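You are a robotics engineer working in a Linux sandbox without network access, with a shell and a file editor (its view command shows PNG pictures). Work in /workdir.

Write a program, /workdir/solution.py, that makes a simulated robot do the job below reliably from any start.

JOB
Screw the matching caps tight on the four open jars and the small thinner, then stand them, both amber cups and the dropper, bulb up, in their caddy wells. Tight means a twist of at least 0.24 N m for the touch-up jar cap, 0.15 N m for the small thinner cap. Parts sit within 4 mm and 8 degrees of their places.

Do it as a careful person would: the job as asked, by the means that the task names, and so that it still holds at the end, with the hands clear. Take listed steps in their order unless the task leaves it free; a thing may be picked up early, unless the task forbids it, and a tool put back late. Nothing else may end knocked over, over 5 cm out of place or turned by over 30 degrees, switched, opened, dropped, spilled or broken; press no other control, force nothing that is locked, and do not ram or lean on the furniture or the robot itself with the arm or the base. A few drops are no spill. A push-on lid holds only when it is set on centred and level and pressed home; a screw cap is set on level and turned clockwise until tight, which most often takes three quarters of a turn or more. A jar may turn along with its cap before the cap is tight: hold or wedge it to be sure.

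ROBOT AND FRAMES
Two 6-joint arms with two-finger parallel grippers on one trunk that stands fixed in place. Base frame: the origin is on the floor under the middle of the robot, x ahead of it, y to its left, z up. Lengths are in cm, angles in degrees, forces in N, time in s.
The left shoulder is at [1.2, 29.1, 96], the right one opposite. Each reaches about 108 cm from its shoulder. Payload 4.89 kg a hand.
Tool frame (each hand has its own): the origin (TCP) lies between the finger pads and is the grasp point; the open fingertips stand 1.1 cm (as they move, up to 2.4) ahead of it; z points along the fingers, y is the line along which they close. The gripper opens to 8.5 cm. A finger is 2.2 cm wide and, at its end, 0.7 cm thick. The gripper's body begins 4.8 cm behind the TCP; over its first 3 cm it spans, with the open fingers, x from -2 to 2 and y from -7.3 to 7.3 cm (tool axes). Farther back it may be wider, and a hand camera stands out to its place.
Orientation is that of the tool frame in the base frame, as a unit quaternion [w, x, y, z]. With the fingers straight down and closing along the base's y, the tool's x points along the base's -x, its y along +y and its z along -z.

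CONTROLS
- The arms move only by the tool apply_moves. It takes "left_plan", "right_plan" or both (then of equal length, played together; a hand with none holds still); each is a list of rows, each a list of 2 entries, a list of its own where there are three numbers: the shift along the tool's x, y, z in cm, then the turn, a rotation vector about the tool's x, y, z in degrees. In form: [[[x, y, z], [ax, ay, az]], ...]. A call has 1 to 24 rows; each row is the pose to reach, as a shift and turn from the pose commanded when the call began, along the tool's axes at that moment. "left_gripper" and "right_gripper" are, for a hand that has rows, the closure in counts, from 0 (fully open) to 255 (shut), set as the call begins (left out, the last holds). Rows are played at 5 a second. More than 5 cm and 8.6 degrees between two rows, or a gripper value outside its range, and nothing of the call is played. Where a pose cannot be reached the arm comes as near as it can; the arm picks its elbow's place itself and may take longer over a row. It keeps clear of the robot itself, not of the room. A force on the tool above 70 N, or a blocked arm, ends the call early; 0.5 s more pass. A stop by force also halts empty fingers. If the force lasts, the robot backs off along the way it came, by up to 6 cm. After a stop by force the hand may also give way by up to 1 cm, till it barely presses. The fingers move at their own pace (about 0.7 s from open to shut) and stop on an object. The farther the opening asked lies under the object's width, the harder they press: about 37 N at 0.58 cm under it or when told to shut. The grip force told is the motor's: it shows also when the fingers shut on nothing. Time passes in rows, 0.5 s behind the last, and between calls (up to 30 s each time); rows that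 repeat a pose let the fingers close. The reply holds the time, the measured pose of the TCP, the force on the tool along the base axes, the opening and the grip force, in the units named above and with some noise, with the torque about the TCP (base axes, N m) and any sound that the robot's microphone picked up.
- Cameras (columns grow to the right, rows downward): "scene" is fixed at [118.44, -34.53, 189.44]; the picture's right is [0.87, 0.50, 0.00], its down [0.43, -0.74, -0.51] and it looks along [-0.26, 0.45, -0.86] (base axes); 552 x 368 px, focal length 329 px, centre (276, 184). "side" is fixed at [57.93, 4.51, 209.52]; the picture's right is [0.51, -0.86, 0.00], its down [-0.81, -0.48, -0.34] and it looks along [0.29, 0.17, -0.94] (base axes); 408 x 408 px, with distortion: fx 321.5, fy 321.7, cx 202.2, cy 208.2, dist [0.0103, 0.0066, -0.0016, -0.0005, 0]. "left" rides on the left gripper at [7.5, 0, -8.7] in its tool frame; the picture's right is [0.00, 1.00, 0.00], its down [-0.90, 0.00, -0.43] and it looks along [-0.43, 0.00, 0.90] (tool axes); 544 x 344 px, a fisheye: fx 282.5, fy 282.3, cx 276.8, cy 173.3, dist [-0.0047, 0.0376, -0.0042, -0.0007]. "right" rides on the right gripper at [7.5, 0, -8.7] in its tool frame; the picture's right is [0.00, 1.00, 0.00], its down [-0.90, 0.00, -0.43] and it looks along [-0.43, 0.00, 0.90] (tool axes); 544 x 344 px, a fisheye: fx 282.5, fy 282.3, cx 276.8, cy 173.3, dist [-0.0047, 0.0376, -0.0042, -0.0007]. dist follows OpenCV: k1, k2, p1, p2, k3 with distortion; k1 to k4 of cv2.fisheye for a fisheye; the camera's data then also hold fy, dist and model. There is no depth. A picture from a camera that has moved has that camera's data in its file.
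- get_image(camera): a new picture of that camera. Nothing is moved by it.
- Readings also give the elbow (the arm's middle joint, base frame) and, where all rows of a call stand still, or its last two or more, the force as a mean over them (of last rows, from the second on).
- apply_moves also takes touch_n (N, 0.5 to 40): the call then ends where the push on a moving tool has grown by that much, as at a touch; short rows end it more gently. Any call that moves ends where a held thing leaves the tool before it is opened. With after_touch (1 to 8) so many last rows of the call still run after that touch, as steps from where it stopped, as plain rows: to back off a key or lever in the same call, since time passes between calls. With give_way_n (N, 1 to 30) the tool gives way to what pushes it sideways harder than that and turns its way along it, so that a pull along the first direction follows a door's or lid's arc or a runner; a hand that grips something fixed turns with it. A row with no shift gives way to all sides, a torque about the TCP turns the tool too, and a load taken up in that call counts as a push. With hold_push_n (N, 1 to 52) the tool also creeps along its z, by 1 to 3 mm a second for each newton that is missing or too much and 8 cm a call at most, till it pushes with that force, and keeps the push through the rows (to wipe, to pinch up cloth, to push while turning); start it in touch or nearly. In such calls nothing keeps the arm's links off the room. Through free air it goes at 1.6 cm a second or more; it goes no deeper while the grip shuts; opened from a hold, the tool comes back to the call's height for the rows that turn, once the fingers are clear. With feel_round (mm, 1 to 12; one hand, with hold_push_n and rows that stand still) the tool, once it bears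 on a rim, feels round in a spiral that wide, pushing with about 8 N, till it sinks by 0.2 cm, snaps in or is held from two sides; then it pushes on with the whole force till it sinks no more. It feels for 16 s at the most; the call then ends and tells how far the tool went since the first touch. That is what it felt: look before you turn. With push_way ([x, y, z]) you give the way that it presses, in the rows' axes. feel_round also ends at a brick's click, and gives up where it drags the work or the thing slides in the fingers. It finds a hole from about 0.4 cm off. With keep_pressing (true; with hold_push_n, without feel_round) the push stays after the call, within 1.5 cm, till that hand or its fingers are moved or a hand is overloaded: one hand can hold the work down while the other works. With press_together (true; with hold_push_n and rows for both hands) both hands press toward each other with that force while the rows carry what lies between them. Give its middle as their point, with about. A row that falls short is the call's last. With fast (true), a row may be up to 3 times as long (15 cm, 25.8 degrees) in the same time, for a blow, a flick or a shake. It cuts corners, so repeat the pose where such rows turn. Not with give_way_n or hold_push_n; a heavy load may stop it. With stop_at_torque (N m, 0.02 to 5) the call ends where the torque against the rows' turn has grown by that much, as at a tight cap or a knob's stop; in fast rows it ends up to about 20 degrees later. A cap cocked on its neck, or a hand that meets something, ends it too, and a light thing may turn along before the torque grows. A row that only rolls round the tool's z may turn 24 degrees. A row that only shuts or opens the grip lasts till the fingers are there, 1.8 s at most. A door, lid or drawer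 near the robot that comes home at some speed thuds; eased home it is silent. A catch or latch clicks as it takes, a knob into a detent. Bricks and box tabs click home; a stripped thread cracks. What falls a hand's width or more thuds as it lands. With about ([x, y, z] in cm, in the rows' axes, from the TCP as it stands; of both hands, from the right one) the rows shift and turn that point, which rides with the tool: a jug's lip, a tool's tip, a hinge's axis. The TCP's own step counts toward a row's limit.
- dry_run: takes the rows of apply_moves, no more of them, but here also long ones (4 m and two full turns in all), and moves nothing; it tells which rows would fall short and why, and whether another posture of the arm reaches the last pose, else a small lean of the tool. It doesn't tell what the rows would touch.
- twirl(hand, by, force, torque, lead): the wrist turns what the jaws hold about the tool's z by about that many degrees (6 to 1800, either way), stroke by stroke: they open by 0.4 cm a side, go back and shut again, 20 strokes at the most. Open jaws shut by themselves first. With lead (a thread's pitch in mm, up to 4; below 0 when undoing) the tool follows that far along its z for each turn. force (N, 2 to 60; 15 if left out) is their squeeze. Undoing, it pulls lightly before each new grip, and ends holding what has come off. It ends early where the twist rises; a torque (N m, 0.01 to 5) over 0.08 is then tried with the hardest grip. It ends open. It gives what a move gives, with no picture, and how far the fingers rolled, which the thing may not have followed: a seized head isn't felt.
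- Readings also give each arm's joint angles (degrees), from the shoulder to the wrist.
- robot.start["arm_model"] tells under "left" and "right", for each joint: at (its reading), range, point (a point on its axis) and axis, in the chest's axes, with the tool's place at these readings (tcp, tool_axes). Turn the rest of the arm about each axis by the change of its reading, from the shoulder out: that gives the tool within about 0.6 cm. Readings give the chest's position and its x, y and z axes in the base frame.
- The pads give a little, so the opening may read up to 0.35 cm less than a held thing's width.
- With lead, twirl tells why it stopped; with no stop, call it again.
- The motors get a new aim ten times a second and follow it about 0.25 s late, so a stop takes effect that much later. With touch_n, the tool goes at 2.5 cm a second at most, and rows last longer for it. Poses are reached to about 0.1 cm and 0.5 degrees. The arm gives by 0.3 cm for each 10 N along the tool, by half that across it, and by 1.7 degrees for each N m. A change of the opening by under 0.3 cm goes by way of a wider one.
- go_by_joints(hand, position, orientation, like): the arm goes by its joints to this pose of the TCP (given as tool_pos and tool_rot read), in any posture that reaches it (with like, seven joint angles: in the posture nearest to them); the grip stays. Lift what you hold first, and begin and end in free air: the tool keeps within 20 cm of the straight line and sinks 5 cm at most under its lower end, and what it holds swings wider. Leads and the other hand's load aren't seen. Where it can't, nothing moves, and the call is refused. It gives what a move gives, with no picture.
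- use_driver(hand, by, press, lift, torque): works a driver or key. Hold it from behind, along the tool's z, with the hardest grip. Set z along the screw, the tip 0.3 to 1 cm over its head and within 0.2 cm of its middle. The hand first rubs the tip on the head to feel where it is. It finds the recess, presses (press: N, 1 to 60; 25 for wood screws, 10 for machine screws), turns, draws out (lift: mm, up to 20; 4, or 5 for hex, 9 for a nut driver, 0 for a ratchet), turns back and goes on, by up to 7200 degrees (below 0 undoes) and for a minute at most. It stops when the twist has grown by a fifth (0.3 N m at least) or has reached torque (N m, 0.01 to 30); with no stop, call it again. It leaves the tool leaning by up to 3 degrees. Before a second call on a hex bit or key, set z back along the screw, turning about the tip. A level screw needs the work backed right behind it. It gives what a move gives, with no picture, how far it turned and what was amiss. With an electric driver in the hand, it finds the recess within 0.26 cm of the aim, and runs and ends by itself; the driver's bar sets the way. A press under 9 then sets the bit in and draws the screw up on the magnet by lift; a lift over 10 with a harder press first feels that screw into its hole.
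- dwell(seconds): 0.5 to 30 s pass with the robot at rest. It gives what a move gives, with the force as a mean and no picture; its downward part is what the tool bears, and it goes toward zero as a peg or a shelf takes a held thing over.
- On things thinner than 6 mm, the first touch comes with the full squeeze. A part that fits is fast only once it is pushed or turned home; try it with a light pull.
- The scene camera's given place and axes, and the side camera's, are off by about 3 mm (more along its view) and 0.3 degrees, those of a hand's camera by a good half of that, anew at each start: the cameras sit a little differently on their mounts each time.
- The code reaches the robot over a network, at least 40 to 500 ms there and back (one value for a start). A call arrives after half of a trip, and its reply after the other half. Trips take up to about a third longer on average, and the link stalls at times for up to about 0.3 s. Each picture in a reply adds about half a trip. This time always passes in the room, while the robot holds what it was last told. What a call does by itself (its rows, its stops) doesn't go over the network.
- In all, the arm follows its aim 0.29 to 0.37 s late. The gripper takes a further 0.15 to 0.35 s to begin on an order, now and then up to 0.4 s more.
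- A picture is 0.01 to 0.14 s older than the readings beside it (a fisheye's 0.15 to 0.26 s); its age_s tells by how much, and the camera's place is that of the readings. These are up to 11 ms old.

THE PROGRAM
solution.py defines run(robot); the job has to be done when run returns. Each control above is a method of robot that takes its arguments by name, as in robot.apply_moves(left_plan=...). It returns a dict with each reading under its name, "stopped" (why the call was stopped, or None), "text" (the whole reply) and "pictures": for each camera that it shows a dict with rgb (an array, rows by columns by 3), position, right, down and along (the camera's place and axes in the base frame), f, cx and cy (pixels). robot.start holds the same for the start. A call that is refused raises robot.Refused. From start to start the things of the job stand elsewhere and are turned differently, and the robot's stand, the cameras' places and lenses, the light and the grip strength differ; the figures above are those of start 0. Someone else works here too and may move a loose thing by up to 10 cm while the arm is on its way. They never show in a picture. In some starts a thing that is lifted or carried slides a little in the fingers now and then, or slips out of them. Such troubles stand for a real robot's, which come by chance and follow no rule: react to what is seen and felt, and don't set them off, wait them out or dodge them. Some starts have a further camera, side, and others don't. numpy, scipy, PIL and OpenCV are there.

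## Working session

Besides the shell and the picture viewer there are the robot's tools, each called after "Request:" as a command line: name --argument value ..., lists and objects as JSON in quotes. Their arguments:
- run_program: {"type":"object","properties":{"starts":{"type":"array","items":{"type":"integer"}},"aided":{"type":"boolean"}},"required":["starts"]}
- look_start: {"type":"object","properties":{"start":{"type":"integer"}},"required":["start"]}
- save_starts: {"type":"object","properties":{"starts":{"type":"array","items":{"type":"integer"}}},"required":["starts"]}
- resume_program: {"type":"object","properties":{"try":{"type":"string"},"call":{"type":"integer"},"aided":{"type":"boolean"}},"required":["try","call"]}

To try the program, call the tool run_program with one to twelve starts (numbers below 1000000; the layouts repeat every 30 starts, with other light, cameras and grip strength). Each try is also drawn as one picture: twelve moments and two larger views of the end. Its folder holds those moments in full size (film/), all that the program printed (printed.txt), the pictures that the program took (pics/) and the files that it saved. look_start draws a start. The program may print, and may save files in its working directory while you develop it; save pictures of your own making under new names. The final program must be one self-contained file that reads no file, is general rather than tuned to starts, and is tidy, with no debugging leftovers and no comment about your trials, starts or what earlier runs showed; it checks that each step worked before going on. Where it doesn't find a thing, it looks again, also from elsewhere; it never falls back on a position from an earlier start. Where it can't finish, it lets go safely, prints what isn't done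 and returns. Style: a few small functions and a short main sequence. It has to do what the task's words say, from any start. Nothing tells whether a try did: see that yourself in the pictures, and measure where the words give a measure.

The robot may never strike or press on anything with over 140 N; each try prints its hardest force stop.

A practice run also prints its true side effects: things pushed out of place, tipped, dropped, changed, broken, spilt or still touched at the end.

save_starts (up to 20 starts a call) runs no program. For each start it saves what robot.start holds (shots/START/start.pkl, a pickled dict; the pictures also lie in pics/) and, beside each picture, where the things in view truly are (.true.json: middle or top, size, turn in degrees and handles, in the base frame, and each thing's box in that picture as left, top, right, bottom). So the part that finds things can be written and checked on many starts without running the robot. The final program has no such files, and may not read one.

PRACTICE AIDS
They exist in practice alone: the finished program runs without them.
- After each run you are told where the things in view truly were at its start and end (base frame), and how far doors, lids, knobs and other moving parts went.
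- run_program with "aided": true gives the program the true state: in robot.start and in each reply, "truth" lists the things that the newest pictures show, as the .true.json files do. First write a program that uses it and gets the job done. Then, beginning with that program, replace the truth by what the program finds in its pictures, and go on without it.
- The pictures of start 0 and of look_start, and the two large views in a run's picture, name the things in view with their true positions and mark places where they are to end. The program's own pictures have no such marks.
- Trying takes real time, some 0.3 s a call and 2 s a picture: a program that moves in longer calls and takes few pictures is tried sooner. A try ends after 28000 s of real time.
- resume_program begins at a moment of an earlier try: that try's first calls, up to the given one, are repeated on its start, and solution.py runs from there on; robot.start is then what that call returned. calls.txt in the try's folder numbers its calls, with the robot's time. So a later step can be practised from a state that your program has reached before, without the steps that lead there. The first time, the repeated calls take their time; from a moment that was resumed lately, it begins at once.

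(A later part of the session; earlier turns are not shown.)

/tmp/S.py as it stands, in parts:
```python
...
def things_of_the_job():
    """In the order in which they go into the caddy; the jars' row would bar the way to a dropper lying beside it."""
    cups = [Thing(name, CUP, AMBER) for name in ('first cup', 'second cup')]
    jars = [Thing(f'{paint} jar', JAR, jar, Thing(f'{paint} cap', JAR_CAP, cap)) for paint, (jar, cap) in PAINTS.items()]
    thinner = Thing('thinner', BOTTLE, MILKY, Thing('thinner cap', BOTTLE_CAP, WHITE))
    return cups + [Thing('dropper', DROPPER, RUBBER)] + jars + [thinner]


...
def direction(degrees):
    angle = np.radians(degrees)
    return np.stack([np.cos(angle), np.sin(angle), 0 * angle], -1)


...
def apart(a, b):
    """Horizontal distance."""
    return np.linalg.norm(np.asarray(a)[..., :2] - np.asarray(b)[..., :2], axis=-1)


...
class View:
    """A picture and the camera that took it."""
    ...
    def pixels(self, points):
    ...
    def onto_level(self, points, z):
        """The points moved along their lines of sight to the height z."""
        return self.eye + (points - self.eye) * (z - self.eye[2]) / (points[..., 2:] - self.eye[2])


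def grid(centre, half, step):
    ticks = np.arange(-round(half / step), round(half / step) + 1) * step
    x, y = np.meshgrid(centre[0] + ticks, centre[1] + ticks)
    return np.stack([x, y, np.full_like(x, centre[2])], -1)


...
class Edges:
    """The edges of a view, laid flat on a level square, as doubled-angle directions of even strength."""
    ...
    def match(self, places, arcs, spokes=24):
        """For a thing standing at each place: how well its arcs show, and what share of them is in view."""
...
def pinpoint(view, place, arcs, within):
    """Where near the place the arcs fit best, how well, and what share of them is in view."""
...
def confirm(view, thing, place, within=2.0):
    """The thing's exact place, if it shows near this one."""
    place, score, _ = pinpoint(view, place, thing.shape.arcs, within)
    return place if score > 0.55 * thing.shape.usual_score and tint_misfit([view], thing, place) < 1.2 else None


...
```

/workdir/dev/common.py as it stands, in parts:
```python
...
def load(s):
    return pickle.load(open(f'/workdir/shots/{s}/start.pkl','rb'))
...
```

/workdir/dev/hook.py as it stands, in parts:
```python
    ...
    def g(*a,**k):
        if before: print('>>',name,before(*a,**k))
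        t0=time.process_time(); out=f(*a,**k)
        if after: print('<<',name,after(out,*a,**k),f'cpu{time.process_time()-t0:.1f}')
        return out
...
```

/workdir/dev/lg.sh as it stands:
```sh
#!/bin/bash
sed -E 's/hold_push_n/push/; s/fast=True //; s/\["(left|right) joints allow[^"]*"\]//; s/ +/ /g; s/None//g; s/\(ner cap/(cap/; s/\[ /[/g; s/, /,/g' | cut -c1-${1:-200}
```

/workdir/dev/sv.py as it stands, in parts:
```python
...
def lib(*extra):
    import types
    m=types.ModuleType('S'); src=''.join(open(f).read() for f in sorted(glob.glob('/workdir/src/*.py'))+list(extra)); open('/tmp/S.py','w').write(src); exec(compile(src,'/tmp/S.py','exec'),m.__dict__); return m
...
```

```bash
cd /workdir; for s in 2 5 6 10 7 8 16; do echo == $s; awk '/^>> home_in \(.dropper/{f=1} f{print} /shows_at/{f=0}' runs/013_start$s/log.txt | grep -v SHOT | sed -E 's/\((cup|jar|jar cap|thi bottle|ner cap|thi cap) \[[^)]*\) ?//g' | dev/lg.sh 200 | head -n -2 | tail -6 | grep -v "^<< home"; done
```

```text
== 2
t592.9 l push=4 n4 p[82.77 11.53 84.77 -12.24 43.29] F[-0.7,0.1,5.5] M[0.0,0.04,-0.02] w1.28 g43.8 rel[1.9 0.1 4.9] [(dropper [84.7 11.2 79.9] 10.0 1)]
<< dab sunk 1.82 at [84.74 11.16 74.61] lever [-1.4 0.19] cpu0.0
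t594.9 l open=1.6 n4 p[82.79 11.53 84.78 -12.24 43.19] F[-0.6,-0.5,-0.4] M[0.0,-0.03,-0.01] w1.57 g0.1 [(dropper [84.8 11.2 79.9] 11.0 0)]
t596.2 l open=2.7 n1 p[82.79 11.53 84.78 -12.24 43.19] F[0.6,0.4,-0.5] M[-0.01,0.0,0.02] w2.66 g0.0 [(dropper [84.8 11.5 79.9] 11.0 3)]
t597.5 l n3 p[82.79 11.56 90.62 -12.17 43.02] F[0.5,0.5,0.0] M[0.01,0.01,0.03] w2.66 g0.2 [(dropper [84.8 11.5 79.9] 11.0 3)]
== 5
t737.1 r push=4 n4 p[78.88 -10.31 85.03 13.74 43.2 ] F[0.6,0.3,2.9] M[0.0,-0.07,0.04] w1.3 g32.1 rel[2. -0. 5.2] [(dropper [80.9 -9.8 79.9] 36.0 0)]
<< dab sunk 1.63 at [80.83 -9.77 74.86] lever [-1.63 -1.59] cpu0.0
t738.6 r open=1.6 n4 p[78.89 -10.31 84.82 13.74 43.2 ] F[0.1,0.1,0.1] M[0.04,0.0,0.02] w1.6 g0.1 [(dropper [80.9 -9.9 79.9] 36.0 0)]
t740.0 r open=2.7 n1 p[78.89 -10.31 84.82 13.74 43.2 ] F[0.5,0.6,-0.2] M[-0.02,0.03,0.0] w2.71 g0.0 [(dropper [80.8 -10.1 79.9] 36.0 3)]
t741.3 r n3 p[79.05 -10.35 90.82 13.67 43.35] F[0.8,0.0,-0.3] M[0.03,0.0,0.01] w2.71 g0.1 [(dropper [80.8 -10.1 79.9] 36.0 3)]
== 6
t805.2 l push=4 n4 p[84.51 4.98 84.97 -16.4 52.15] F[-0.6,1.0,5.5] M[0.09,-0.07,0.02] w1.28 g38.0 rel[2.7 0. 4.8] [(dropper [86.6 4.4 79.9] 6.0 2)]
<< dab sunk 1.73 at [86.56 4.37 74.87] lever [0.32 0.41] cpu0.0
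t807.1 l open=1.6 n4 p[84.48 4.99 84.98 -16.46 52.32] F[-0.4,-0.7,0.2] M[0.01,0.02,0.01] w1.55 g0.1 [(dropper [86.9 4.4 79.9] 7.0 5)]
t808.4 l open=2.7 n1 p[84.48 4.99 84.98 -16.46 52.32] F[0.5,-0.6,0.5] M[-0.01,0.0,0.01] w2.67 g0.1 [(dropper [86.9 4.4 79.9] 7.0 5)]
t809.7 l n3 p[84.48 4.85 90.86 -16.51 51.79] F[0.1,-0.3,1.2] M[0.02,0.03,0.03] w2.67 g0.0 [(dropper [86.9 4.4 79.9] 7.0 5)]
== 10
t889.6 r push=4 n4 p[81.4 -4.76 84.86 17.39 42.88] F[-0.8,-0.4,4.1] M[-0.02,-0.01,-0.02] w1.27 g25.5 rel[1.9 -0.1 5. ] [(dropper [83.3 -4.2 79.9] 40.0 1)]
<< dab sunk 1.90 at [83.22 -4.15 74.57] lever [0.44 -0.09] cpu0.0
t891.2 r open=1.6 n4 p[81.4 -4.76 84.65 17.39 42.88] F[0.0,-0.6,0.4] M[0.02,-0.01,-0.01] w1.57 g0.1 [(dropper [83.6 -4.1 79.9] 40.0 4)]
t892.7 r open=2.7 n1 p[81.4 -4.76 84.65 17.39 42.88] F[-0.4,-0.4,0.7] M[0.05,0.03,-0.01] w2.66 g0.0 [(dropper [83.6 -4.1 79.9] 40.0 4)]
t894.1 r n3 p[81.41 -4.74 90.65 17.39 42.88] F[0.3,0.7,0.2] M[0.0,0.04,0.04] w2.66 g0.0 [(dropper [83.6 -4.1 79.9] 40.0 4)]
== 7
t959.9 r push=4 n4 p[89.46 -7.86 84.88 13.62 52.29] F[0.0,1.1,3.9] M[0.14,-0.02,0.06] w1.29 g38.1 rel[2.6 0.1 4.8] [(dropper [91.6 -7.2 79.9] 36.0 1)]
<< dab sunk 1.79 at [91.58 -7.28 74.71] lever [-1.61 0.14] cpu0.0
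t962.0 r open=1.6 n4 p[89.46 -7.84 84.88 13.71 52.24] F[-0.1,-0.1,-0.8] M[0.01,0.02,-0.05] w1.57 g0.0 [(dropper [91.5 -7.2 79.9] 36.0 0)]
t963.6 r open=2.7 n1 p[89.46 -7.84 84.89 13.71 52.24] F[-0.6,-0.6,-0.4] M[0.02,-0.01,0.0] w2.68 g0.0 [(dropper [91.5 -6.9 79.9] 36.0 3)]
t965.1 r n3 p[89.38 -7.79 90.53 13.56 52.17] F[0.1,0.3,0.3] M[0.02,0.04,0.0] w2.68 g0.1 [(dropper [91.5 -7.2 79.9] 37.0 1)]
== 8
t752.6 r push=4 n4 p[86.09 -5.87 85.15 15.2 43.05] F[-0.8,0.8,5.5] M[-0.01,-0.01,-0.03] w1.26 g34.7 rel[2.1 0.1 5.2] [(dropper [88.0 -5.3 79.9] 38.0 0)]
<< dab sunk 1.65 at [88. -5.41 74.82] lever [-0.23 -2.15] cpu0.0
t754.6 r open=1.6 n4 p[86.1 -5.87 85.15 15.2 43.05] F[-0.3,-0.8,0.2] M[0.0,0.01,-0.01] w1.53 g0.2 [(dropper [88.0 -5.3 79.9] 38.0 0)]
t756.0 r open=2.7 n1 p[86.1 -5.87 85.15 15.2 43.05] F[0.2,-0.1,-0.6] M[-0.01,0.01,0.02] w2.7 g0.0 [(dropper [88.0 -5.3 79.9] 38.0 0)]
t757.3 r n3 p[86.1 -5.96 90.87 15.11 42.85] F[0.3,-0.2,-1.1] M[0.0,0.0,-0.03] w2.7 g0.1 [(dropper [88.0 -5.3 79.9] 38.0 0)]
== 16
t640.1 l push=4 n4 p[61.08 -6.71 84.7 -30.5 52.28] F[-0.8,0.7,4.1] M[-0.01,-0.02,-0.02] w1.29 g43.6 rel[2.4 -0. 4.7] [(dropper [63.0 -7.9 79.9] -9.0 1)]
<< dab sunk 1.94 at [62.95 -7.82 74.64] lever [0.58 -0.86] cpu0.0
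t642.1 l open=1.6 n4 p[61.07 -6.7 84.7 -30.5 52.28] F[0.3,-1.0,0.0] M[-0.03,0.0,0.0] w1.56 g0.0 [(dropper [63.0 -7.9 79.9] -9.0 1)]
t643.5 l open=2.7 n1 p[61.08 -6.7 84.71 -30.5 52.28] F[-0.5,0.8,-0.1] M[0.0,0.03,-0.02] w2.67 g0.0 [(dropper [63.0 -7.9 79.9] -9.0 1)]
t644.8 l n3 p[61.11 -6.8 90.42 -30.54 52.03] F[-0.1,0.2,0.6] M[0.01,-0.02,0.01] w2.67 g0.0 [(dropper [63.0 -7.9 79.9] -9.0 1)]
```

View /workdir/runs/013_start6/film.png

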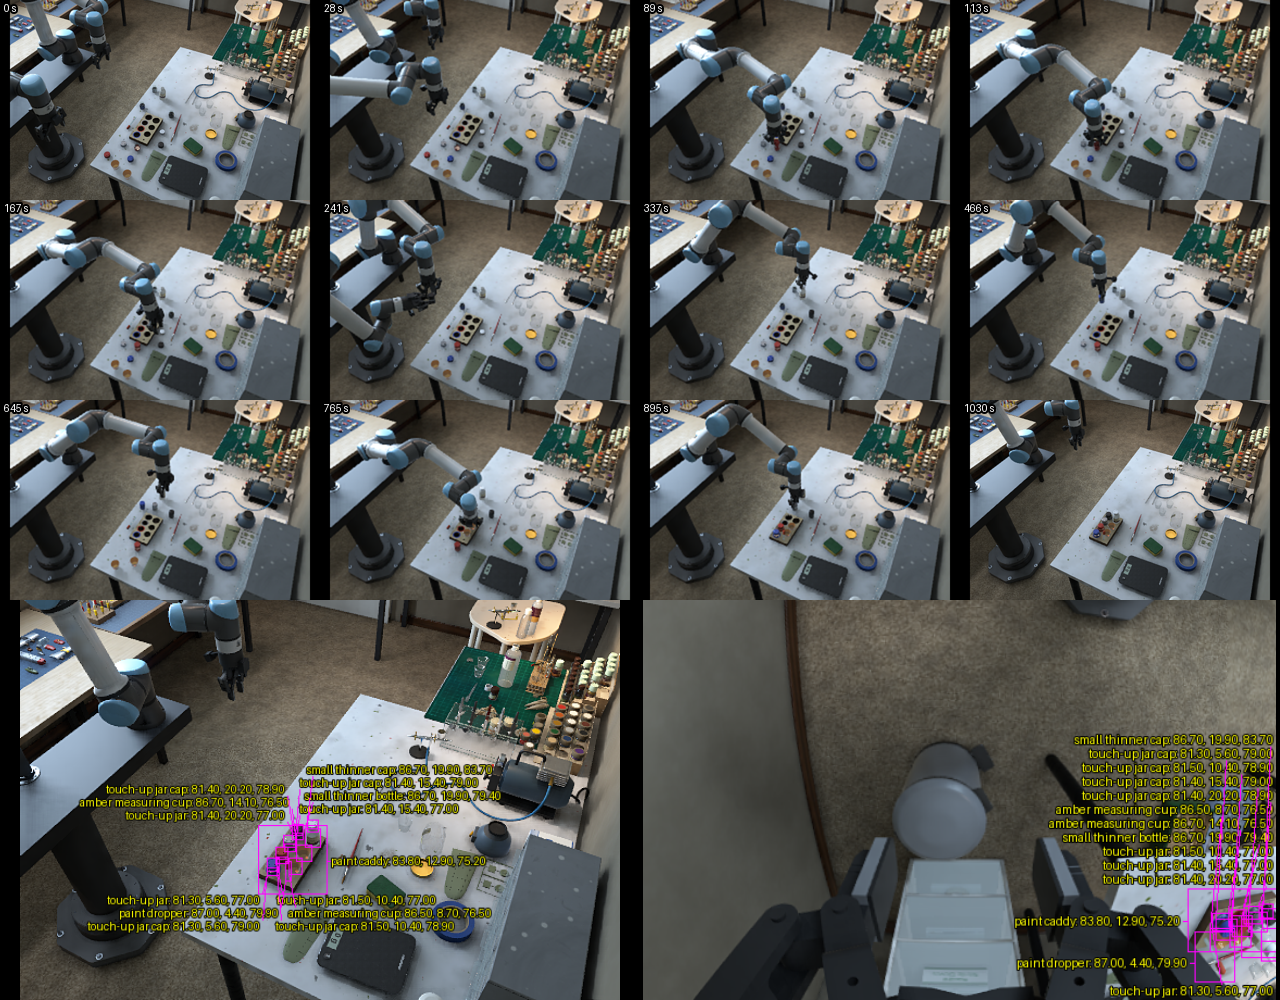

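```bash
cd /workdir; ls start0 start0/pics; python3 -c "
import json,glob
d=json.load(open(glob.glob('/workdir/shots/0/pics/*scene*.true.json')[0])); print(d.keys()); print({k:v for k,v in d.items() if k!='things'})"; grep -B12 "open=4.0 " runs/013_start15/log.txt | grep -A12 "second cup" | dev/lg.sh 200 | tail -12
```

```text
start0:
pics

start0/pics:
000_left.json
000_left.png
000_right.json
000_right.png
000_scene.json
000_scene.png
000_side.json
000_side.png
dict_keys(['time_s', 'things'])
{'time_s': 0.0}
<< survey [('first cup',array([88.03,9. ]),np.True_),('second cup',array([87.28,-3.24]),False),('dropper',array([73.53,9.23]),False),('blue jar',array([77.68,40.16]),False),('red jar',array([75.08,31.
>> stow second cup
>> pick_up ('second cup','left tilt 15 head -21 cost 1.0')
t845.4 r n13 p[46.05 -46.03 101.86 -0.23 0. ] F[0.5,0.4,-0.5] M[-0.01,0.01,0.0] w5.71 g0.1 []
t848.7 l n11 p[86.87 -3.11 90.92 -20.58 10.24] F[-0.7,0.3,-0.3] M[0.01,-0.01,-0.02] w5.58 g0.0 [(cup [87.2 -3.1 75.9] -123.0 0)]
SHOT 60 look_again
<< confirm ('second cup',array([87.28,-3.24,74.04]),array([87.21,-3.12,74.04]),('cup',array([0.01,-0.02])),np.float64(1.23),np.float64(0.01)) cpu0.0
t851.6 l open=5.7 n3 p[86.89 -3.07 88.39 -21.17 14.76] F[-0.5,0.6,0.1] M[0.02,-0.06,0.02] w5.65 g0.0 [(cup [87.2 -3.1 75.9] -123.0 0)]
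t854.0 l touch_n=4 n2 p[87.03 -3.05 85.05 -20.68 15.29] F[-0.1,0.6,-0.4] M[0.0,0.0,-0.02] w5.65 g0.1 [(cup [87.2 -3.1 75.9] -123.0 0)]
t856.7 l touch_n=4 n5 p[86.97 -3.06 80.88 -20.69 14.73] F[0.0,0.5,-1.4] M[-0.04,0.0,-0.01] w5.65 g0.0 [(cup [87.2 -3.1 75.9] -123.0 0)]
t859.1 l touch_n=4 n7 p[87. -2.99 79.12 -20.68 15.29] F[-0.2,-0.1,-0.5] M[0.02,0.01,-0.01] w5.65 g0.1 [(cup [87.2 -3.1 75.9] -123.0 0)]
t861.0 l open=4.0 n1 p[87. -2.99 79.13 -21.16 15.31] F[-0.2,0.7,0.5] M[-0.02,-0.03,0.02] w4.06 g2.2 [(cup [87.3 -3.1 75.9] -124.0 0)]
```

```bash
cd /workdir; cat > dev/slides.py <<'E'
import sys,glob,re,numpy as np
for d in sorted(glob.glob(f'runs/{sys.argv[1]}_start*')):
    last=None; step=''
    for l in open(d+'/log.txt'):
        if l.startswith('>>'): step=l.strip()[:40] if l.startswith(('>> pick','>> tighten')) else step
        if not l.startswith('t'): continue
        m=re.search(r'rel\[([^\]]*)\]',l)
        if not m:
            if 'open=' in l and 'tighten' not in step or 'open=4.' in l: last=None
            continue
        r=np.array(m.group(1).split(),float)
        if last is not None and np.abs(r-last).max()>0.25 and 'hold_push_n=12' not in prev: print(d[5:],step,l.split('p[')[0],last,r,re.search(r' w[\d.]+ g[\d.]+',l).group(0))
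        last=r; prev=l
E
python3 dev/slides.py '01[23]' | cut -c1-200 | head -60; grep -h -o "\['[^]]*\]" runs/01[23]*/log.txt | grep -v "joints allow" | sed -E 's/[0-9.]+/N/g' | sort | uniq -c | sort -rn | head
```

```text
013_start11 >> pick_up ('thinner cap', 'left tilt 0  t536.0 l fast=True n4  [ 0.1 -0.   2. ] [ 0.1 -0.   1.5]  w3.01 g38.5
      1 ['left hand out of reach, approached as far as the arm can: row N (row N: joint N at its end (N is at the shoulder); short by N cm and N degrees)']
```

```bash
cd /workdir; grep -B7 -A10 "^t536.0" runs/013_start11/log.txt | dev/lg.sh 230; grep -l "out of reach" runs/01[23]*/log.txt; grep -h -B3 -A2 "out of reach" runs/01[23]*/log.txt | dev/lg.sh 330; grep -h -c "not where\|not to be seen" runs/013*/log.txt | tr '\n' ' '
```

```text
t526.0 l touch_n=4 n7 p[75.07 -16.16 76.77 -76.51 -0.07] F[0.4,-0.7,0.0] M[0.0,0.0,0.0] w4.38 g0.0 [(thi cap [75.1 -16.1 74.8] 101.0 0)]
t527.7 l open=0.0 n1 p[75.08 -16.16 76.78 -76.51 -0.07] F[0.0,0.8,0.3] M[-0.02,-0.05,0.02] w3.01 g39.0 [(thi cap [75.1 -16.1 74.8] 101.0 0)]
t529.2 l n3 p[75.09 -16.16 82.84 -76.51 -0.07] F[0.3,0.0,0.1] M[-0.01,0.0,-0.02] w3.01 g38.8 rel[0.1 0. 1.9] [(thi cap [75.1 -16.1 80.9] 101.0 0)]
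t533.9 l n19 p[82.52 41.88 92.65 168.98 0.02] F[0.1,-0.6,0.6] M[-0.01,0.0,-0.01] w3.01 g39.2 rel[0.1 -0. 2. ] [(thi cap [82.6 41.9 90.7] -13.0 0)]
SHOT 26 look_again
<< confirm ('thinner',array([83.88,34.65,74.05]),array([83.9 ,34.72,74.05]),('thi bottle',array([0.1 ,-0.08])),np.float64(1.16),np.float64(0.28)) cpu0.1
>> home_in ('thinner cap','left tilt 0 head 169 cost 0.0',array([83.9 ,34.72,83.65]),array([0.01,0. ,2.73]))
t536.0 l n4 p[83.95 34.69 93.08 169.56 0.45] F[-0.4,-0.3,0.6] M[-0.05,0.01,0.02] w3.01 g38.5 rel[0.1 -0. 1.5] [(thi bottle [83.8 34.8 78.8] 84.0 0) (thi cap [84.0 34.7 91.6] -11.0 0)]
t537.0 l touch_n=4 n1 p[84. 34.64 92.9 169.56 0.01] F[0.6,-0.2,0.0] M[0.02,0.0,-0.01] w3.01 g38.8 rel[0. 0. 1.5] [(thi bottle [83.8 34.8 78.8] 84.0 0) (thi cap [84.0 34.6 91.4] -11.0 0)]
t539.6 l touch_n=4 n5 p[83.97 34.68 88.55 169.56 -0.26] F[-0.3,0.4,-0.1] M[-0.01,-0.03,0.01] w3.01 g38.9 rel[0. -0. 1.5] [(thi bottle [83.8 34.8 78.8] 84.0 0) (thi cap [84.0 34.7 87.0] -11.0 0)]
t541.7 l touch_n=4 n6 p[83.94 34.73 86.9 169.56 0.01] F[-0.4,0.4,-0.8] M[0.04,0.02,-0.01] w3.01 g39.2 rel[0.1 0. 1.5] [(thi bottle [83.8 34.8 78.8] 84.0 0) (thi cap [84.0 34.7 85.4] -11.0 0)]
t543.8 l n6 p[83.84 34.66 86.19 169.56 0.01] F[0.1,-0.4,-0.4] M[0.0,-0.01,-0.04] w3.01 g39.2 rel[0.1 0.1 1.5] [(thi bottle [83.8 34.8 78.8] 84.0 0) (thi cap [83.9 34.6 84.7] -11.0 0)]
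t545.4 l push=8 n4 p[83.86 34.68 85.87 169.67 0.03] F[-1.1,0.5,9.5] M[0.08,0.09,0.03] w3.01 g38.8 rel[0. -0. 1.5] [(thi bottle [83.8 34.8 78.8] 84.0 0) (thi cap [83.9 34.7 84.4] -11.0 0)]
<< dab sunk 0.51 at [83.87 34.69 83.14] lever [-0.64 0.68] cpu0.0
t547.5 l n6 p[83.75 34.84 85.96 164.26 -0.14] F[-0.4,-0.5,-0.3] M[-0.02,0.02,-0.02] w3.01 g38.8 rel[0.1 0. 1.6] [(thi bottle [83.8 34.8 78.8] 84.0 0) (thi cap [83.8 34.8 84.4] -17.0 0)]
t549.2 l push=8 n4 p[83.77 34.82 84.94 164.26 -0.14] F[-0.9,-0.3,7.2] M[0.01,0.1,-0.02] w3.01 g38.6 rel[0. 0. 1.5] [(thi bottle [83.8 34.8 78.8] 84.0 0) (thi cap [83.8 34.8 83.4] -17.0 0)]
<< dab sunk 1.44 at [83.78 34.81 82.21] lever [-1.06 0.27] cpu0.0
<< home_in home cpu0.0
runs/013_start6/log.txt
<< confirm ('red jar',array([85.6 ,-1.25,74.25]),array([86.06,-2.04,74.25]),('jar',array([0.26,-0.74])),np.float64(0.81),np.float64(0.8)) cpu0.1
>> home_in ('red cap','left tilt 0 head 145 cost 0.0',array([86.06,-2.04,79.15]),array([0.01,-0. ,2.9 ]))
t85.0 l n4 p[84.71 -1.16 89.93 145.2 -0.07] F[-0.4,-1.1,-0.7] M[0.01,0.01,0.02] w3.33 g37.5 rel[0.1 -0. 2.2] [(jar [85.8 -1.3 76.4] -124.0 0) (jar cap [84.8 -1.2 87.7] 69.0 0)]
t86.3 l touch_n=4 n2 p[85.67 -1.86 88.73 145.2 -0.07] F[0.4,-0.3,0.3] M[-0.02,0.02,-0.01] w3.33 g37.7 rel[0. 0. 2.2] ['left hand out of reach,approached as far as the arm can: row 2 (row 2: joint 3 at its end (1 is at the shoulder); short by 0.5 cm and 0.0 degrees)'] [(jar [85.8 -1.3 76.4] -124.0 0) (jar cap [85.7 -1.9 86.5] 69.
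t88.8 l touch_n=4 n5 p[86.12 -2.05 84.37 144.73 -0.29] F[-0.2,0.2,0.1] M[0.03,-0.01,0.01] w3.33 g37.7 rel[0.1 0. 2.3] [(jar [85.8 -1.3 76.4] -124.0 0) (jar cap [86.2 -2.1 82.1] 69.0 0)]
t90.9 l touch_n=4 n7 p[86.07 -2.04 82.58 145.2 0.25] F[-0.7,0.4,-0.9] M[0.01,0.02,-0.02] w3.33 g37.8 rel[0.1 0. 2.3] [(jar [85.8 -1.3 76.4] -124.0 0) (jar cap [86.1 -2.1 80.3] 69.0 1)]
0 0 0 0 0 0 0 0 0 0 0 0 
```

```bash
cd /workdir; sed -i 's/max()>0.25/max()>0.15/' dev/slides.py; python3 dev/slides.py '01[23]' | cut -c1-200 | head -30; echo tilts; grep -h "rel\[" runs/01[23]*/log.txt | grep -E "\((jar|jar cap|cup|thi cap|thi bottle) \[[^]]*\] -?[0-9.]+ ([3-9]|[1-9][0-9])\)" | dev/lg.sh 220 | head; echo conf; grep "<< confirm" runs/01[23]*/log.txt | sed 's/array//g; s/ \+/ /g; s/np.float64//g' | python3 -c "
import sys,re,numpy as np
E={}
for l in sys.stdin:
    m=re.search(r\"confirm \('([a-z ]+)'.*\('([a-z ]+)', \(\[([^\]]*)\]\)\), \(([\d.]+)\), \(([\d.]+)\)\",l)
    if not m: continue
    e=np.hypot(*map(float,m.group(3).split(','))); E.setdefault(m.group(2),[]).append(e)
    if e>0.27: print(l.strip()[5:170])
for k,v in E.items(): print(k,len(v),np.percentile(v,[50,90,99]).round(2))
"
```

```text
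012_start1 >> tighten silver jar t606.0 l fast=True n10  [0.1 0.1 2.2] [ 0.1 -0.1  2.3]  w3.31 g19.7
012_start3 >> pick_up ('black jar', 'left tilt 0 he t1047.9 l fast=True n9  [-0.1 -0.1  2. ] [-0.1  0.1  2. ]  w3.39 g43.0
013_start10 >> pick_up ('black jar', 'left tilt 0 he t96.1 l touch_n=4 n7  [ 0.2 -0.1  3.7] [0.1 0.1 3.8]  w2.66 g25.9
013_start11 >> pick_up ('thinner cap', 'left tilt 0  t536.0 l fast=True n4  [ 0.1 -0.   2. ] [ 0.1 -0.   1.5]  w3.01 g38.5
013_start11 >> pick_up ('dropper', 'left tilt -36 he t707.5 l fast=True n10  [ 2.7 -0.1  4.8] [ 2.5 -0.1  4.8]  w1.34 g38.6
013_start11 >> pick_up ('blue jar', 'left tilt 0 hea t762.2 l hold_push_n=8 n4  [ 0.1 -0.1  2.1] [0.  0.1 2.1]  w3.31 g38.6
013_start11 >> pick_up ('silver jar', 'left tilt 0 h t841.8 l hold_push_n=8 n4  [0.2 0.1 2.1] [ 0.2 -0.1  2.1]  w3.31 g38.8
013_start12 >> pick_up ('silver cap', 'left tilt 0 h t252.5 l  n6  [-0.1  0.1  2.2] [-0.1 -0.1  2.2]  w3.33 g25.5
013_start12 >> pick_up ('red cap', 'left tilt 0 head t583.8 l  n6  [ 0.1 -0.1  2.2] [0.1 0.1 2.2]  w3.32 g26.0
013_start12 >> pick_up ('black jar', 'left tilt 0 he t907.6 l hold_push_n=8 n4  [ 0.  -0.1  2.2] [0.  0.1 2.3]  w3.32 g25.8
013_start14 >> pick_up ('blue cap', 'left tilt 0 hea t388.1 l touch_n=4 n5  [-0.2 -0.   2.1] [-0.2  0.   1.9]  w3.37 g22.6
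013_start14 >> tighten blue jar t424.2 l  n2  [-0.2  0.1  2. ] [-0.2 -0.1  2. ]  w3.37 g22.1
013_start15 >> pick_up ('thinner cap', 'left tilt 0  t102.4 l fast=True n4  [-0.1 -0.   2.2] [-0.1  0.1  2. ]  w3.02 g39.5
013_start15 >> tighten red jar t303.0 l touch_n=4 n5  [-0.2  0.   2. ] [-0. -0.  2.]  w3.36 g39.9
013_start16 >> tighten thinner t241.4 l stop_at_torque=0.08 n24  [ 0.1 -0.1  2.1] [0.1 0.1 2.2]  w3.04 g43.8
013_start16 >> tighten black jar t345.1 l touch_n=4 n4  [ 0.  -0.1  2.2] [0.  0.1 2.1]  w3.36 g43.8
013_start17 >> tighten thinner t622.4 l fast=True n10  [-0.   0.1  1.9] [-0.  -0.1  1.8]  w3.05 g31.7
013_start17 >> pick_up ('black jar', 'left tilt 0 he t910.8 l fast=True n4  [0.1 0.1 2. ] [ 0.1 -0.1  1.9]  w3.34 g31.6
013_start5 >> tighten black jar t135.7 l fast=True n9  [ 0.  -0.1  2. ] [0.1 0.1 2. ]  w3.3 g31.8
013_start5 >> pick_up ('blue cap', 'left tilt 0 hea t540.5 l hold_push_n=8 n4  [-0.   0.1  2.1] [ 0.  -0.1  2.1]  w3.33 g31.9
013_start5 >> pick_up ('blue cap', 'left tilt 0 hea t544.3 l hold_push_n=12 n14  [ 0.  -0.1  2.1] [0.  0.1 2.1]  w3.33 g31.4
013_start5 >> pick_up ('blue jar', 'left tilt 0 hea t776.7 l hold_push_n=8 n4  [0.  0.1 2. ] [ 0.1 -0.1  2.1]  w3.32 g31.7
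013_start5 >> pick_up ('silver jar', 'left tilt 0 h t856.2 l hold_push_n=8 n4  [0.1 0.  1.9] [0.2 0.  2.1]  w3.33 g31.8
013_start6 >> pick_up ('red cap', 'left tilt 0 head t102.5 l  n6  [ 0.1 -0.   2.3] [ 0.1 -0.   2.1]  w3.33 g38.4
013_start6 >> pick_up ('first cup', 'right tilt 15  t706.5 r fast=True n7  [ 0.5 -0.   3.3] [0.4 0.1 3.1]  w4.2 g5.8
013_start6 >> pick_up ('dropper', 'left tilt -36 he t800.6 l  n6  [ 2.4 -0.1  4.8] [2.6 0.  4.9]  w1.28 g37.8
013_start7 >> pick_up ('red cap', 'left tilt -30 he t94.3 l fast=True n24  [-0.5  0.   2.4] [-0.7 -0.   2.4]  w3.32 g37.6
013_start7 >> pick_up ('red cap', 'left tilt 0 head t133.5 l touch_n=4 n1  [ 0.  -0.1  2.1] [-0.   0.1  2. ]  w3.37 g38.0
013_start8 >> tighten silver jar t507.9 l touch_n=4 n5  [-0.2  0.1  2. ] [-0.2 -0.1  2. ]  w3.32 g34.8
tilts
t855.1 r n15 p[85.79 11.99 92.02 53.45 19.88] F[-0.5,0.4,-0.2] M[0.02,0.04,0.01] w4.19 g9.0 rel[1.1 -0. 3.2] [(cup [85.8 12.0 88.6] 58.0 10)]
t956.8 l n11 p[80.17 4.98 93.56 -89.35 -0.16] F[-0.5,0.4,-0.5] M[0.0,-0.04,-0.02] w3.29 g36.0 rel[0.5 -0. 2.4] [(jar [80.1 6.5 89.5] 89.0 30) (jar [85.5 3.1 77.0] 20.0 0) (jar cap [80.1 5.5 91.2] 44.0 30) (jar cap [85.5 
t989.2 l n19 p[80.82 12.75 93.22 108.97 0.28] F[-1.0,0.6,-0.2] M[-0.03,0.0,-0.03] w3.32 g36.6 rel[-0.1 -0. 2.1] [(jar [80.6 13.4 89.3] 24.0 15) (jar cap [80.8 12.9 91.1] 3.0 15)]
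t1049.9 l n10 p[90.74 21.86 98.15 51.59 0.2 ] F[-0.2,0.2,-0.7] M[0.02,0.0,0.02] w2.99 g36.2 rel[-0.1 -0. 2.3] [(jar [89.5 16.9 77.0] 42.0 0) (thi bottle [90.2 20.9 91.8] 162.0 15) (jar cap [89.5 16.9 78.9] 69.0 0) (thi c
t826.0 l n19 p[84.9 11.05 91.72 91.94 -0.16] F[0.6,0.3,0.6] M[-0.02,-0.03,-0.02] w4.2 g9.4 rel[-0.5 -0. 3.1] [(cup [84.9 11.5 88.6] 23.0 15)]
t861.2 l n9 p[85.64 18.05 92.33 80.34 0.09] F[-0.9,0.2,-0.3] M[-0.02,0.0,-0.02] w4.23 g6.4 rel[-1.2 0. 3.2] [(cup [85.8 19.2 89.1] 33.0 30)]
t907.1 l n11 p[85.64 19.84 91.93 81.97 0.01] F[-0.7,0.4,-0.2] M[0.0,0.01,0.0] w4.23 g9.0 rel[-1.1 -0. 3. ] [(cup [85.8 20.9 88.9] -113.0 30)]
t1016.5 l n13 p[90.57 24.88 93.3 -6.99 -0.45] F[0.2,-0.9,-0.6] M[0.06,0.04,-0.01] w3.26 g42.7 rel[0.2 0. 2.2] [(jar [89.9 24.9 89.3] 105.0 15) (jar cap [90.4 24.9 91.1] 96.0 15)]
t764.8 r n10 p[91.75 -6.26 91.95 -12.18 9.77] F[-0.2,-0.2,-0.7] M[-0.02,0.04,0.0] w4.24 g8.9 rel[0.6 0. 3.3] [(cup [91.7 -6.2 88.6] 0.0 5)]
t799.3 r n12 p[84.95 4.02 92.08 -114.1 -9.99] F[0.6,-0.2,0.1] M[-0.01,0.02,0.01] w4.22 g7.9 rel[-1.1 -0. 3.1] [(cup [84.7 3.5 88.8] -95.0 20)]
conf
012_start1/log.txt:<< confirm ('black jar', ([ 59.83, -14.78, 74.28]), ([ 59.93, -14.53, 74.28]), ('jar', ([0.13, 0.27])), (1.14), (0.02)) cpu0.1
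012_start1/log.txt:<< confirm ('red jar', ([79.33, -8.8 , 74.28]), ([79.37, -9.25, 74.28]), ('jar', ([ 0.07, -0.45])), (1.07), (0.73)) cpu0.1
012_start4/log.txt:<< confirm ('blue jar', ([77.9 , 25.38, 74.12]), ([78.29, 25.47, 74.12]), ('jar', ([ 0.29, -0.03])), (1.37), (0.73)) cpu0.1
013_start10/log.txt:<< confirm ('silver cap', ([ 68.67, -25.72, 74.08]), ([ 68.45, -25.75, 74.08]), ('jar cap', ([-0.25, 0.15])), (0.97), (0.0)) cpu0.0
013_start12/log.txt:<< confirm ('silver jar', ([89.59, 27.02, 74.13]), ([90.38, 27.74, 74.13]), ('jar', ([0.88, 0.74])), (0.67), (0.09)) cpu0.1
013_start12/log.txt:<< confirm ('blue jar', ([89.42, 19.53, 74.13]), ([90.1 , 19.67, 74.13]), ('jar', ([0.7 , 0.17])), (0.67), (0.16)) cpu0.1
013_start16/log.txt:<< confirm ('silver cap', ([51.99, -1.46, 74.17]), ([52. , -2.02, 74.17]), ('jar cap', ([-0.1 , -0.52])), (0.94), (0.07)) cpu0.0
013_start17/log.txt:<< confirm ('black jar', ([71.45, 18.54, 73.94]), ([72.17, 18.57, 73.94]), ('jar', ([ 0.67, -0.23])), (1.28), (0.5)) cpu0.1
013_start17/log.txt:<< confirm ('silver jar', ([80.02, 27.15, 73.94]), ([80.29, 27.03, 73.94]), ('jar', ([ 0.29, -0.07])), (1.18), (0.04)) cpu0.0
013_start6/log.txt:<< confirm ('red jar', ([85.6 , -1.25, 74.25]), ([86.06, -2.04, 74.25]), ('jar', ([ 0.26, -0.74])), (0.81), (0.8)) cpu0.1
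jar cap 99 [0.09 0.17 0.3 ]
jar 158 [0.11 0.22 0.75]
thi cap 31 [0.09 0.16 0.18]
thi bottle 39 [0.1  0.18 0.24]
cup 41 [0.1  0.16 0.21]
```

```bash
cd /workdir; grep -B2 "^<< confirm ('red jar', array(\[85.6" runs/013_start6/log.txt | dev/lg.sh 150; awk '/^>> home_in \(.red cap/{f=1} f{print} /^<< home_in/{if(f)exit}' runs/013_start6/log.txt | grep -E "^<<" | dev/lg.sh 150; for d in runs/013*; do awk '/^>> home_in/{n=0; name=$3 $4} /^<< dab/{n++} /^<< home_in/{printf "%d ",n}' $d/log.txt; echo $d; done
```

```text
t83.2 l n15 p[79.49 -5.28 90.58 144.72 -0.22] F[-0.1,-0.5,-0.5] M[0.01,0.0,0.02] w3.33 g38.1 rel[0. 0. 2.3] [(jar cap [77.3 -2.2 74.8] 48.0 0) (jar ca
SHOT 16 look_again
<< confirm ('red jar',array([85.6 ,-1.25,74.25]),array([86.06,-2.04,74.25]),('jar',array([0.26,-0.74])),np.float64(0.81),np.float64(0.8)) cpu0.1
<< dab sunk 0.05 at [86.11 -2.09 79.1 ] lever [-0.29 1.31] cpu0.0
<< dab sunk 0.05 at [85.98 -1.9 79.1 ] lever [-0.08 0.73] cpu0.0
<< dab sunk 0.05 at [86.08 -1.74 79.1 ] lever [0.43 1.4 ] cpu0.0
<< dab sunk 0.06 at [86.03 -1.64 79.08] lever [-0.93 0.39] cpu0.0
<< dab sunk 0.07 at [85.91 -1.61 79.08] lever [-0.08 1.22] cpu0.0
<< dab sunk 0.25 at [85.97 -1.47 78.9 ] lever [0.46 1.04] cpu0.0
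<< dab sunk 0.22 at [85.97 -1.39 78.92] lever [-0.53 -0.07] cpu0.0
<< dab sunk 0.24 at [85.85 -1.42 78.91] lever [0.32 1.58] cpu0.0
<< dab sunk 1.19 at [85.81 -1.34 77.96] lever [-0.85 -1.04] cpu0.0
<< home_in home cpu0.1
4 1 2 7 3 1 1 1 1 1 1 1 1 runs/013_start10
2 2 5 5 2 1 1 1 1 1 1 1 1 runs/013_start11
3 18 2 6 1 1 1 1 1 1 1 1 1 runs/013_start12
2 1 3 4 4 1 1 1 1 1 1 1 1 runs/013_start14
2 4 2 3 1 1 1 1 1 1 1 1 runs/013_start15
5 1 1 5 2 1 1 1 1 1 1 1 1 runs/013_start16
7 2 2 2 1 1 1 1 1 1 1 1 1 runs/013_start17
5 1 2 3 4 1 1 1 1 1 1 1 1 runs/013_start2
1 1 1 3 2 1 1 1 1 1 1 1 1 runs/013_start5
9 1 4 1 1 1 1 2 1 1 1 1 1 runs/013_start6
1 2 1 6 1 1 1 5 1 1 1 1 1 runs/013_start7
4 3 1 3 2 1 1 1 1 1 1 1 1 runs/013_start8
```

```bash
cd /workdir; cat > dev/looks.py <<'E'
import sys; sys.path.insert(0,'dev')
from sv import *
import re
def looks(S,pat='01[23]'):
    """(run, shot number, shot, view, thing, prior place, true place) for each confirm"""
    for d in sorted(glob.glob(f'/workdir/runs/{pat}_start*')):
        n=None
        for l in open(d+'/log.txt'):
            if l.startswith('SHOT'): n=int(l.split()[1])
            m=re.match(r"<< confirm \('([a-z ]+)', array\(\[([^\]]*)\]",l)
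            if not m: continue
            s=pickle.load(open(f'{d}/shot_{n:03d}_look_again.pkl','rb')); p=np.array(m.group(2).split(','),float)
            th={u.name:u for t in S.things_of_the_job() for u in (t,t.cap) if u}; t=th[m.group(1)]
            if t.cap and not [x for x in s['things'] if x[0]==t.name][0][3]: t.shape,t.tint,t.cap=t.closure.shape,t.cap.tint,None
            c=[x['centre'] for x in s['truth'] or [] if S.apart(x['centre'],p)<1.5 and x['centre'][2]<80]
            if c: yield d.split('/')[-1],n,s,S.View(s['pic'],s['mount']),t,p,np.r_[c[0][:2],p[2]]
if __name__=='__main__':
    S=lib(); ims=[]
    for d,n,s,v,t,p,true in looks(S):
        q=S.confirm(v,t,p)
        if q is None or S.apart(q,true)<0.28: continue
        print(d,n,t.name,s['load'],(q-true)[:2],(p-true)[:2],'pixel',v.pixels(true+2.5*S.UP),'angle',round(np.degrees(np.arctan2(S.apart(v.eye,p),v.eye[2]-76))))
        x,y=v.pixels(true+2.5*S.UP).astype(int); im=cv2.copyMakeBorder(s['pic']['rgb'],60,60,60,60,0)[y+20:y+100,x+20:x+100]
        im=cv2.resize(im,None,fx=3,fy=3,interpolation=cv2.INTER_CUBIC); im2=im.copy()
        for pl,col in ((true,(0,255,0)),(q,(255,0,255))):
            for r,h,_ in t.shape.arcs:
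                for u in v.pixels(pl+h*S.UP+S.direction(np.arange(0,360,15))*r): cv2.circle(im2,tuple(((u-[x-40,y-40]+.5)*3).astype(int)),1,col,-1)
        ims.append(np.vstack([im,im2]))
    while len(ims)%5: ims.append(ims[0]*0)
    cv2.imwrite('pics/close1.png',np.vstack([np.hstack(ims[i:i+5]) for i in range(0,len(ims),5)])[...,::-1])
E
python3 dev/looks.py
```

```text
012_start1 34 black jar black cap [0.13 0.27] [0.03 0.02] pixel [359.65 105.85] angle 19
012_start1 39 red jar red cap [ 0.08 -0.45] [0.03 0.  ] pixel [197.6  105.67] angle 19
012_start4 78 blue jar None [ 0.29 -0.03] [-0.1  -0.12] pixel [278.13 116.04] angle 13
013_start10 41 silver cap None [-0.25  0.15] [-0.03  0.18] pixel [271.28 120.11] angle 14
013_start12 20 silver jar silver cap [0.87 0.74] [0.09 0.02] pixel [359.43 108.73] angle 20
013_start12 25 blue jar blue cap [0.7  0.18] [0.02 0.03] pixel [358.02 107.  ] angle 20
013_start16 16 silver cap None [-0.1  -0.52] [-0.11  0.04] pixel [275.68 113.2 ] angle 13
013_start17 17 black jar black cap [ 0.66 -0.23] [-0.05 -0.26] pixel [195.76 105.05] angle 19
013_start17 43 silver jar None [ 0.29 -0.07] [0.02 0.05] pixel [276.88 107.57] angle 12
013_start6 16 red jar red cap [ 0.26 -0.75] [-0.2   0.05] pixel [194.17 106.81] angle 19
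```

View /workdir/pics/close1.png

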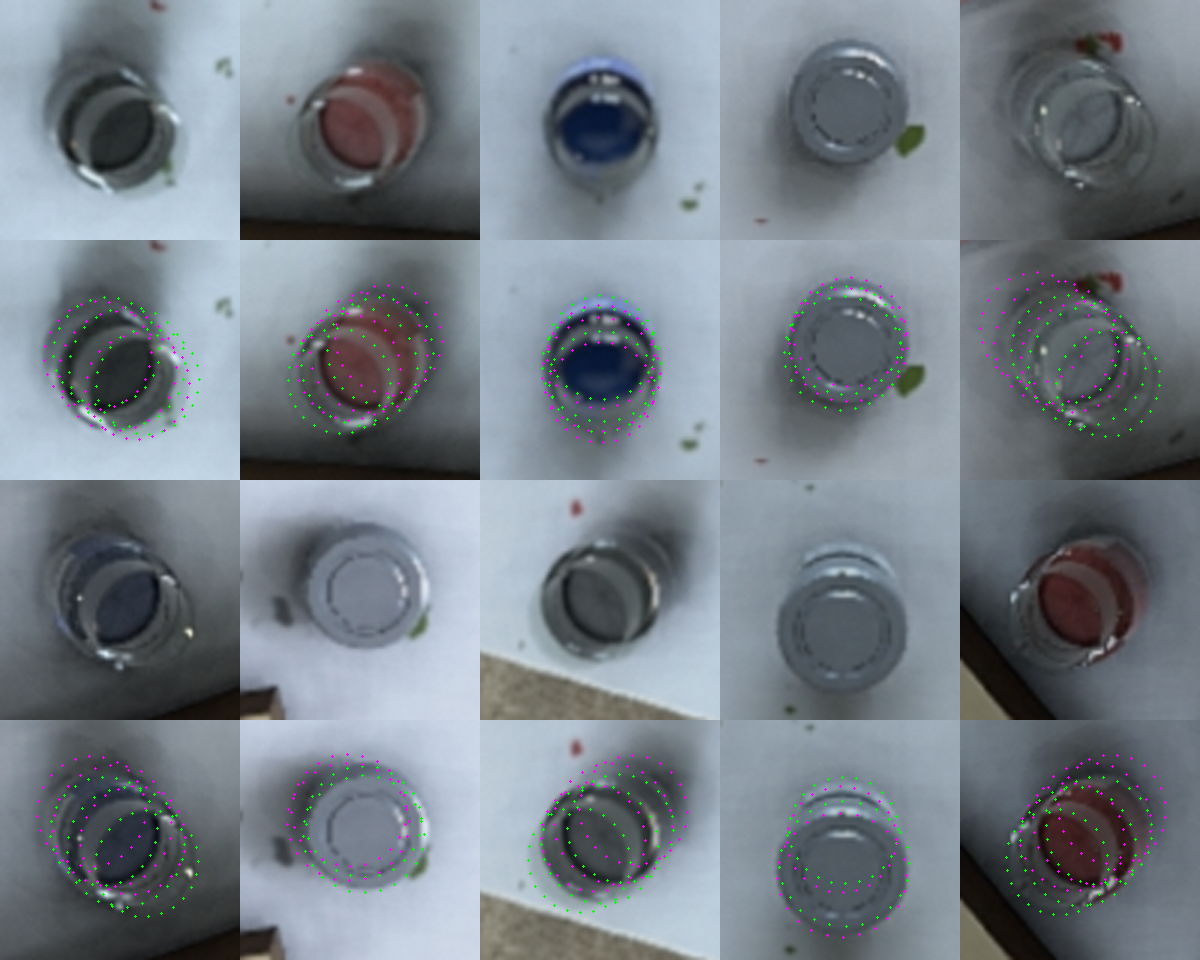

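```bash
cd /workdir; cat > dev/looks2.py <<'E'
import sys; sys.path.insert(0,'dev')
from looks import *
S=lib(); R={}
L=[x for x in looks(S)]
for d,n,s,v,t,p,true in L:
    k=next(k for k in('JAR','JAR_CAP','CAPPED_JAR','BOTTLE','BOTTLE_CAP','CAPPED_BOTTLE','CUP') if getattr(S,k) is t.shape)+('+load' if s['load'] else '')
    q2,s2,_=S.pinpoint(v,p,t.shape.arcs,2.0); q1,s1,_=S.pinpoint(v,p,t.shape.arcs,.4)
    R.setdefault(k,[]).append([S.apart(p,true),S.apart(q2,true),S.apart(q1,true),S.apart((q1+p)/2,true),s1/t.shape.usual_score,s1/s2])
for k,r in R.items():
    r=np.array(r); print(k,len(r),*[f'{n} {np.percentile(r[:,i],[50,90,100])}' for i,n in enumerate(('prior','wide','narrow','mean'))],'score',np.percentile(r[:,4],[0,10,50]),'ratio',r[:,5].min().round(2))
# which circles show on an open jar
J=[x for x in L if x[4].shape is S.JAR and x[2]['load']]
rs=np.arange(1.0,1.85,.05); hs=np.arange(0,5.3,.2); M=np.zeros((2,len(hs),len(rs)))
for d,n,s,v,t,p,true in J:
    top=true+4.9*S.UP; foot=v.onto_level(true,top[2]); e=S.Edges(v,(top+foot)/2,4.5,.06,.05); P=S.grid(true,.04,.04)
    for i,h in enumerate(hs):
        for j,r in enumerate(rs):
            for k,half in enumerate((S.NEAR,S.FAR)): M[k,i,j]+=e.match(P,((r,h,half),),32)[0].mean()/len(J)
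for k in (0,1):
    print(('NEAR','FAR')[k],rs)
    for i,h in enumerate(hs): print(f'{h:.1f}',' '.join(f'{int(100*x):3d}' for x in M[k,i]))
E
timeout 560 python3 dev/looks2.py
```

```text
JAR_CAP 99 prior [0.1  0.2  0.31] wide [0.09 0.17 0.53] narrow [0.09 0.17 0.29] mean [0.08 0.15 0.22] score [0.86 0.98 1.55] ratio 0.97
JAR+load 72 prior [0.14 0.26 0.33] wide [0.1  0.25 1.14] narrow [0.1  0.22 0.37] mean [0.1  0.16 0.22] score [0.65 1.01 1.31] ratio 0.93
BOTTLE_CAP 31 prior [0.07 0.19 0.32] wide [0.09 0.15 0.19] narrow [0.09 0.15 0.19] mean [0.08 0.15 0.21] score [1.5  1.59 1.7 ] ratio 1.0
BOTTLE+load 18 prior [0.13 0.18 0.25] wide [0.12 0.18 0.2 ] narrow [0.12 0.18 0.2 ] mean [0.09 0.15 0.17] score [0.9  0.98 1.18] ratio 1.0
JAR 30 prior [0.13 0.23 0.28] wide [0.15 0.21 0.29] narrow [0.14 0.18 0.26] mean [0.09 0.14 0.15] score [0.96 1.06 1.16] ratio 0.96
CUP 41 prior [0.11 0.24 0.27] wide [0.11 0.16 0.24] narrow [0.11 0.16 0.24] mean [0.09 0.17 0.24] score [1.16 1.23 1.3 ] ratio 1.0
CAPPED_JAR 71 prior [0.08 0.17 0.28] wide [0.11 0.2  0.3 ] narrow [0.11 0.2  0.3 ] mean [0.07 0.14 0.18] score [1.01 1.13 1.47] ratio 1.0
CAPPED_BOTTLE 19 prior [0.11 0.19 0.32] wide [0.09 0.18 0.25] narrow [0.09 0.17 0.25] mean [0.07 0.17 0.19] score [0.94 0.98 1.09] ratio 1.0
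BOTTLE 2 prior [0.05 0.07 0.07] wide [0.1  0.11 0.12] narrow [0.1  0.11 0.12] mean [0.05 0.06 0.06] score [1.16 1.16 1.18] ratio 1.0Traceback (most recent call last):
  File "/workdir/dev/looks2.py", line 18, in <module>
    for k,half in enumerate((S.NEAR,S.FAR)): M[k,i,j]+=e.match(P,((r,h,half),),32)[0].mean()/len(J)
                                                       ~~~~~~~^^^^^^^^^^^^^^^^^^^^
  File "/tmp/S.py", line 457, in match
    found = cv2.remap(self.field, (away + radius * way) * scale + origin, None, cv2.INTER_LINEAR)
cv2.error: OpenCV(4.12.0) /io/opencv/modules/imgproc/src/imgwarp.cpp:1821: error: (-215:Assertion failed) ((map1.type() == CV_32FC2 || map1.type() == CV_16SC2) && map2.empty()) || (map1.type() == CV_32FC1 && map2.type() == CV_32FC1) in function 'remap'
```

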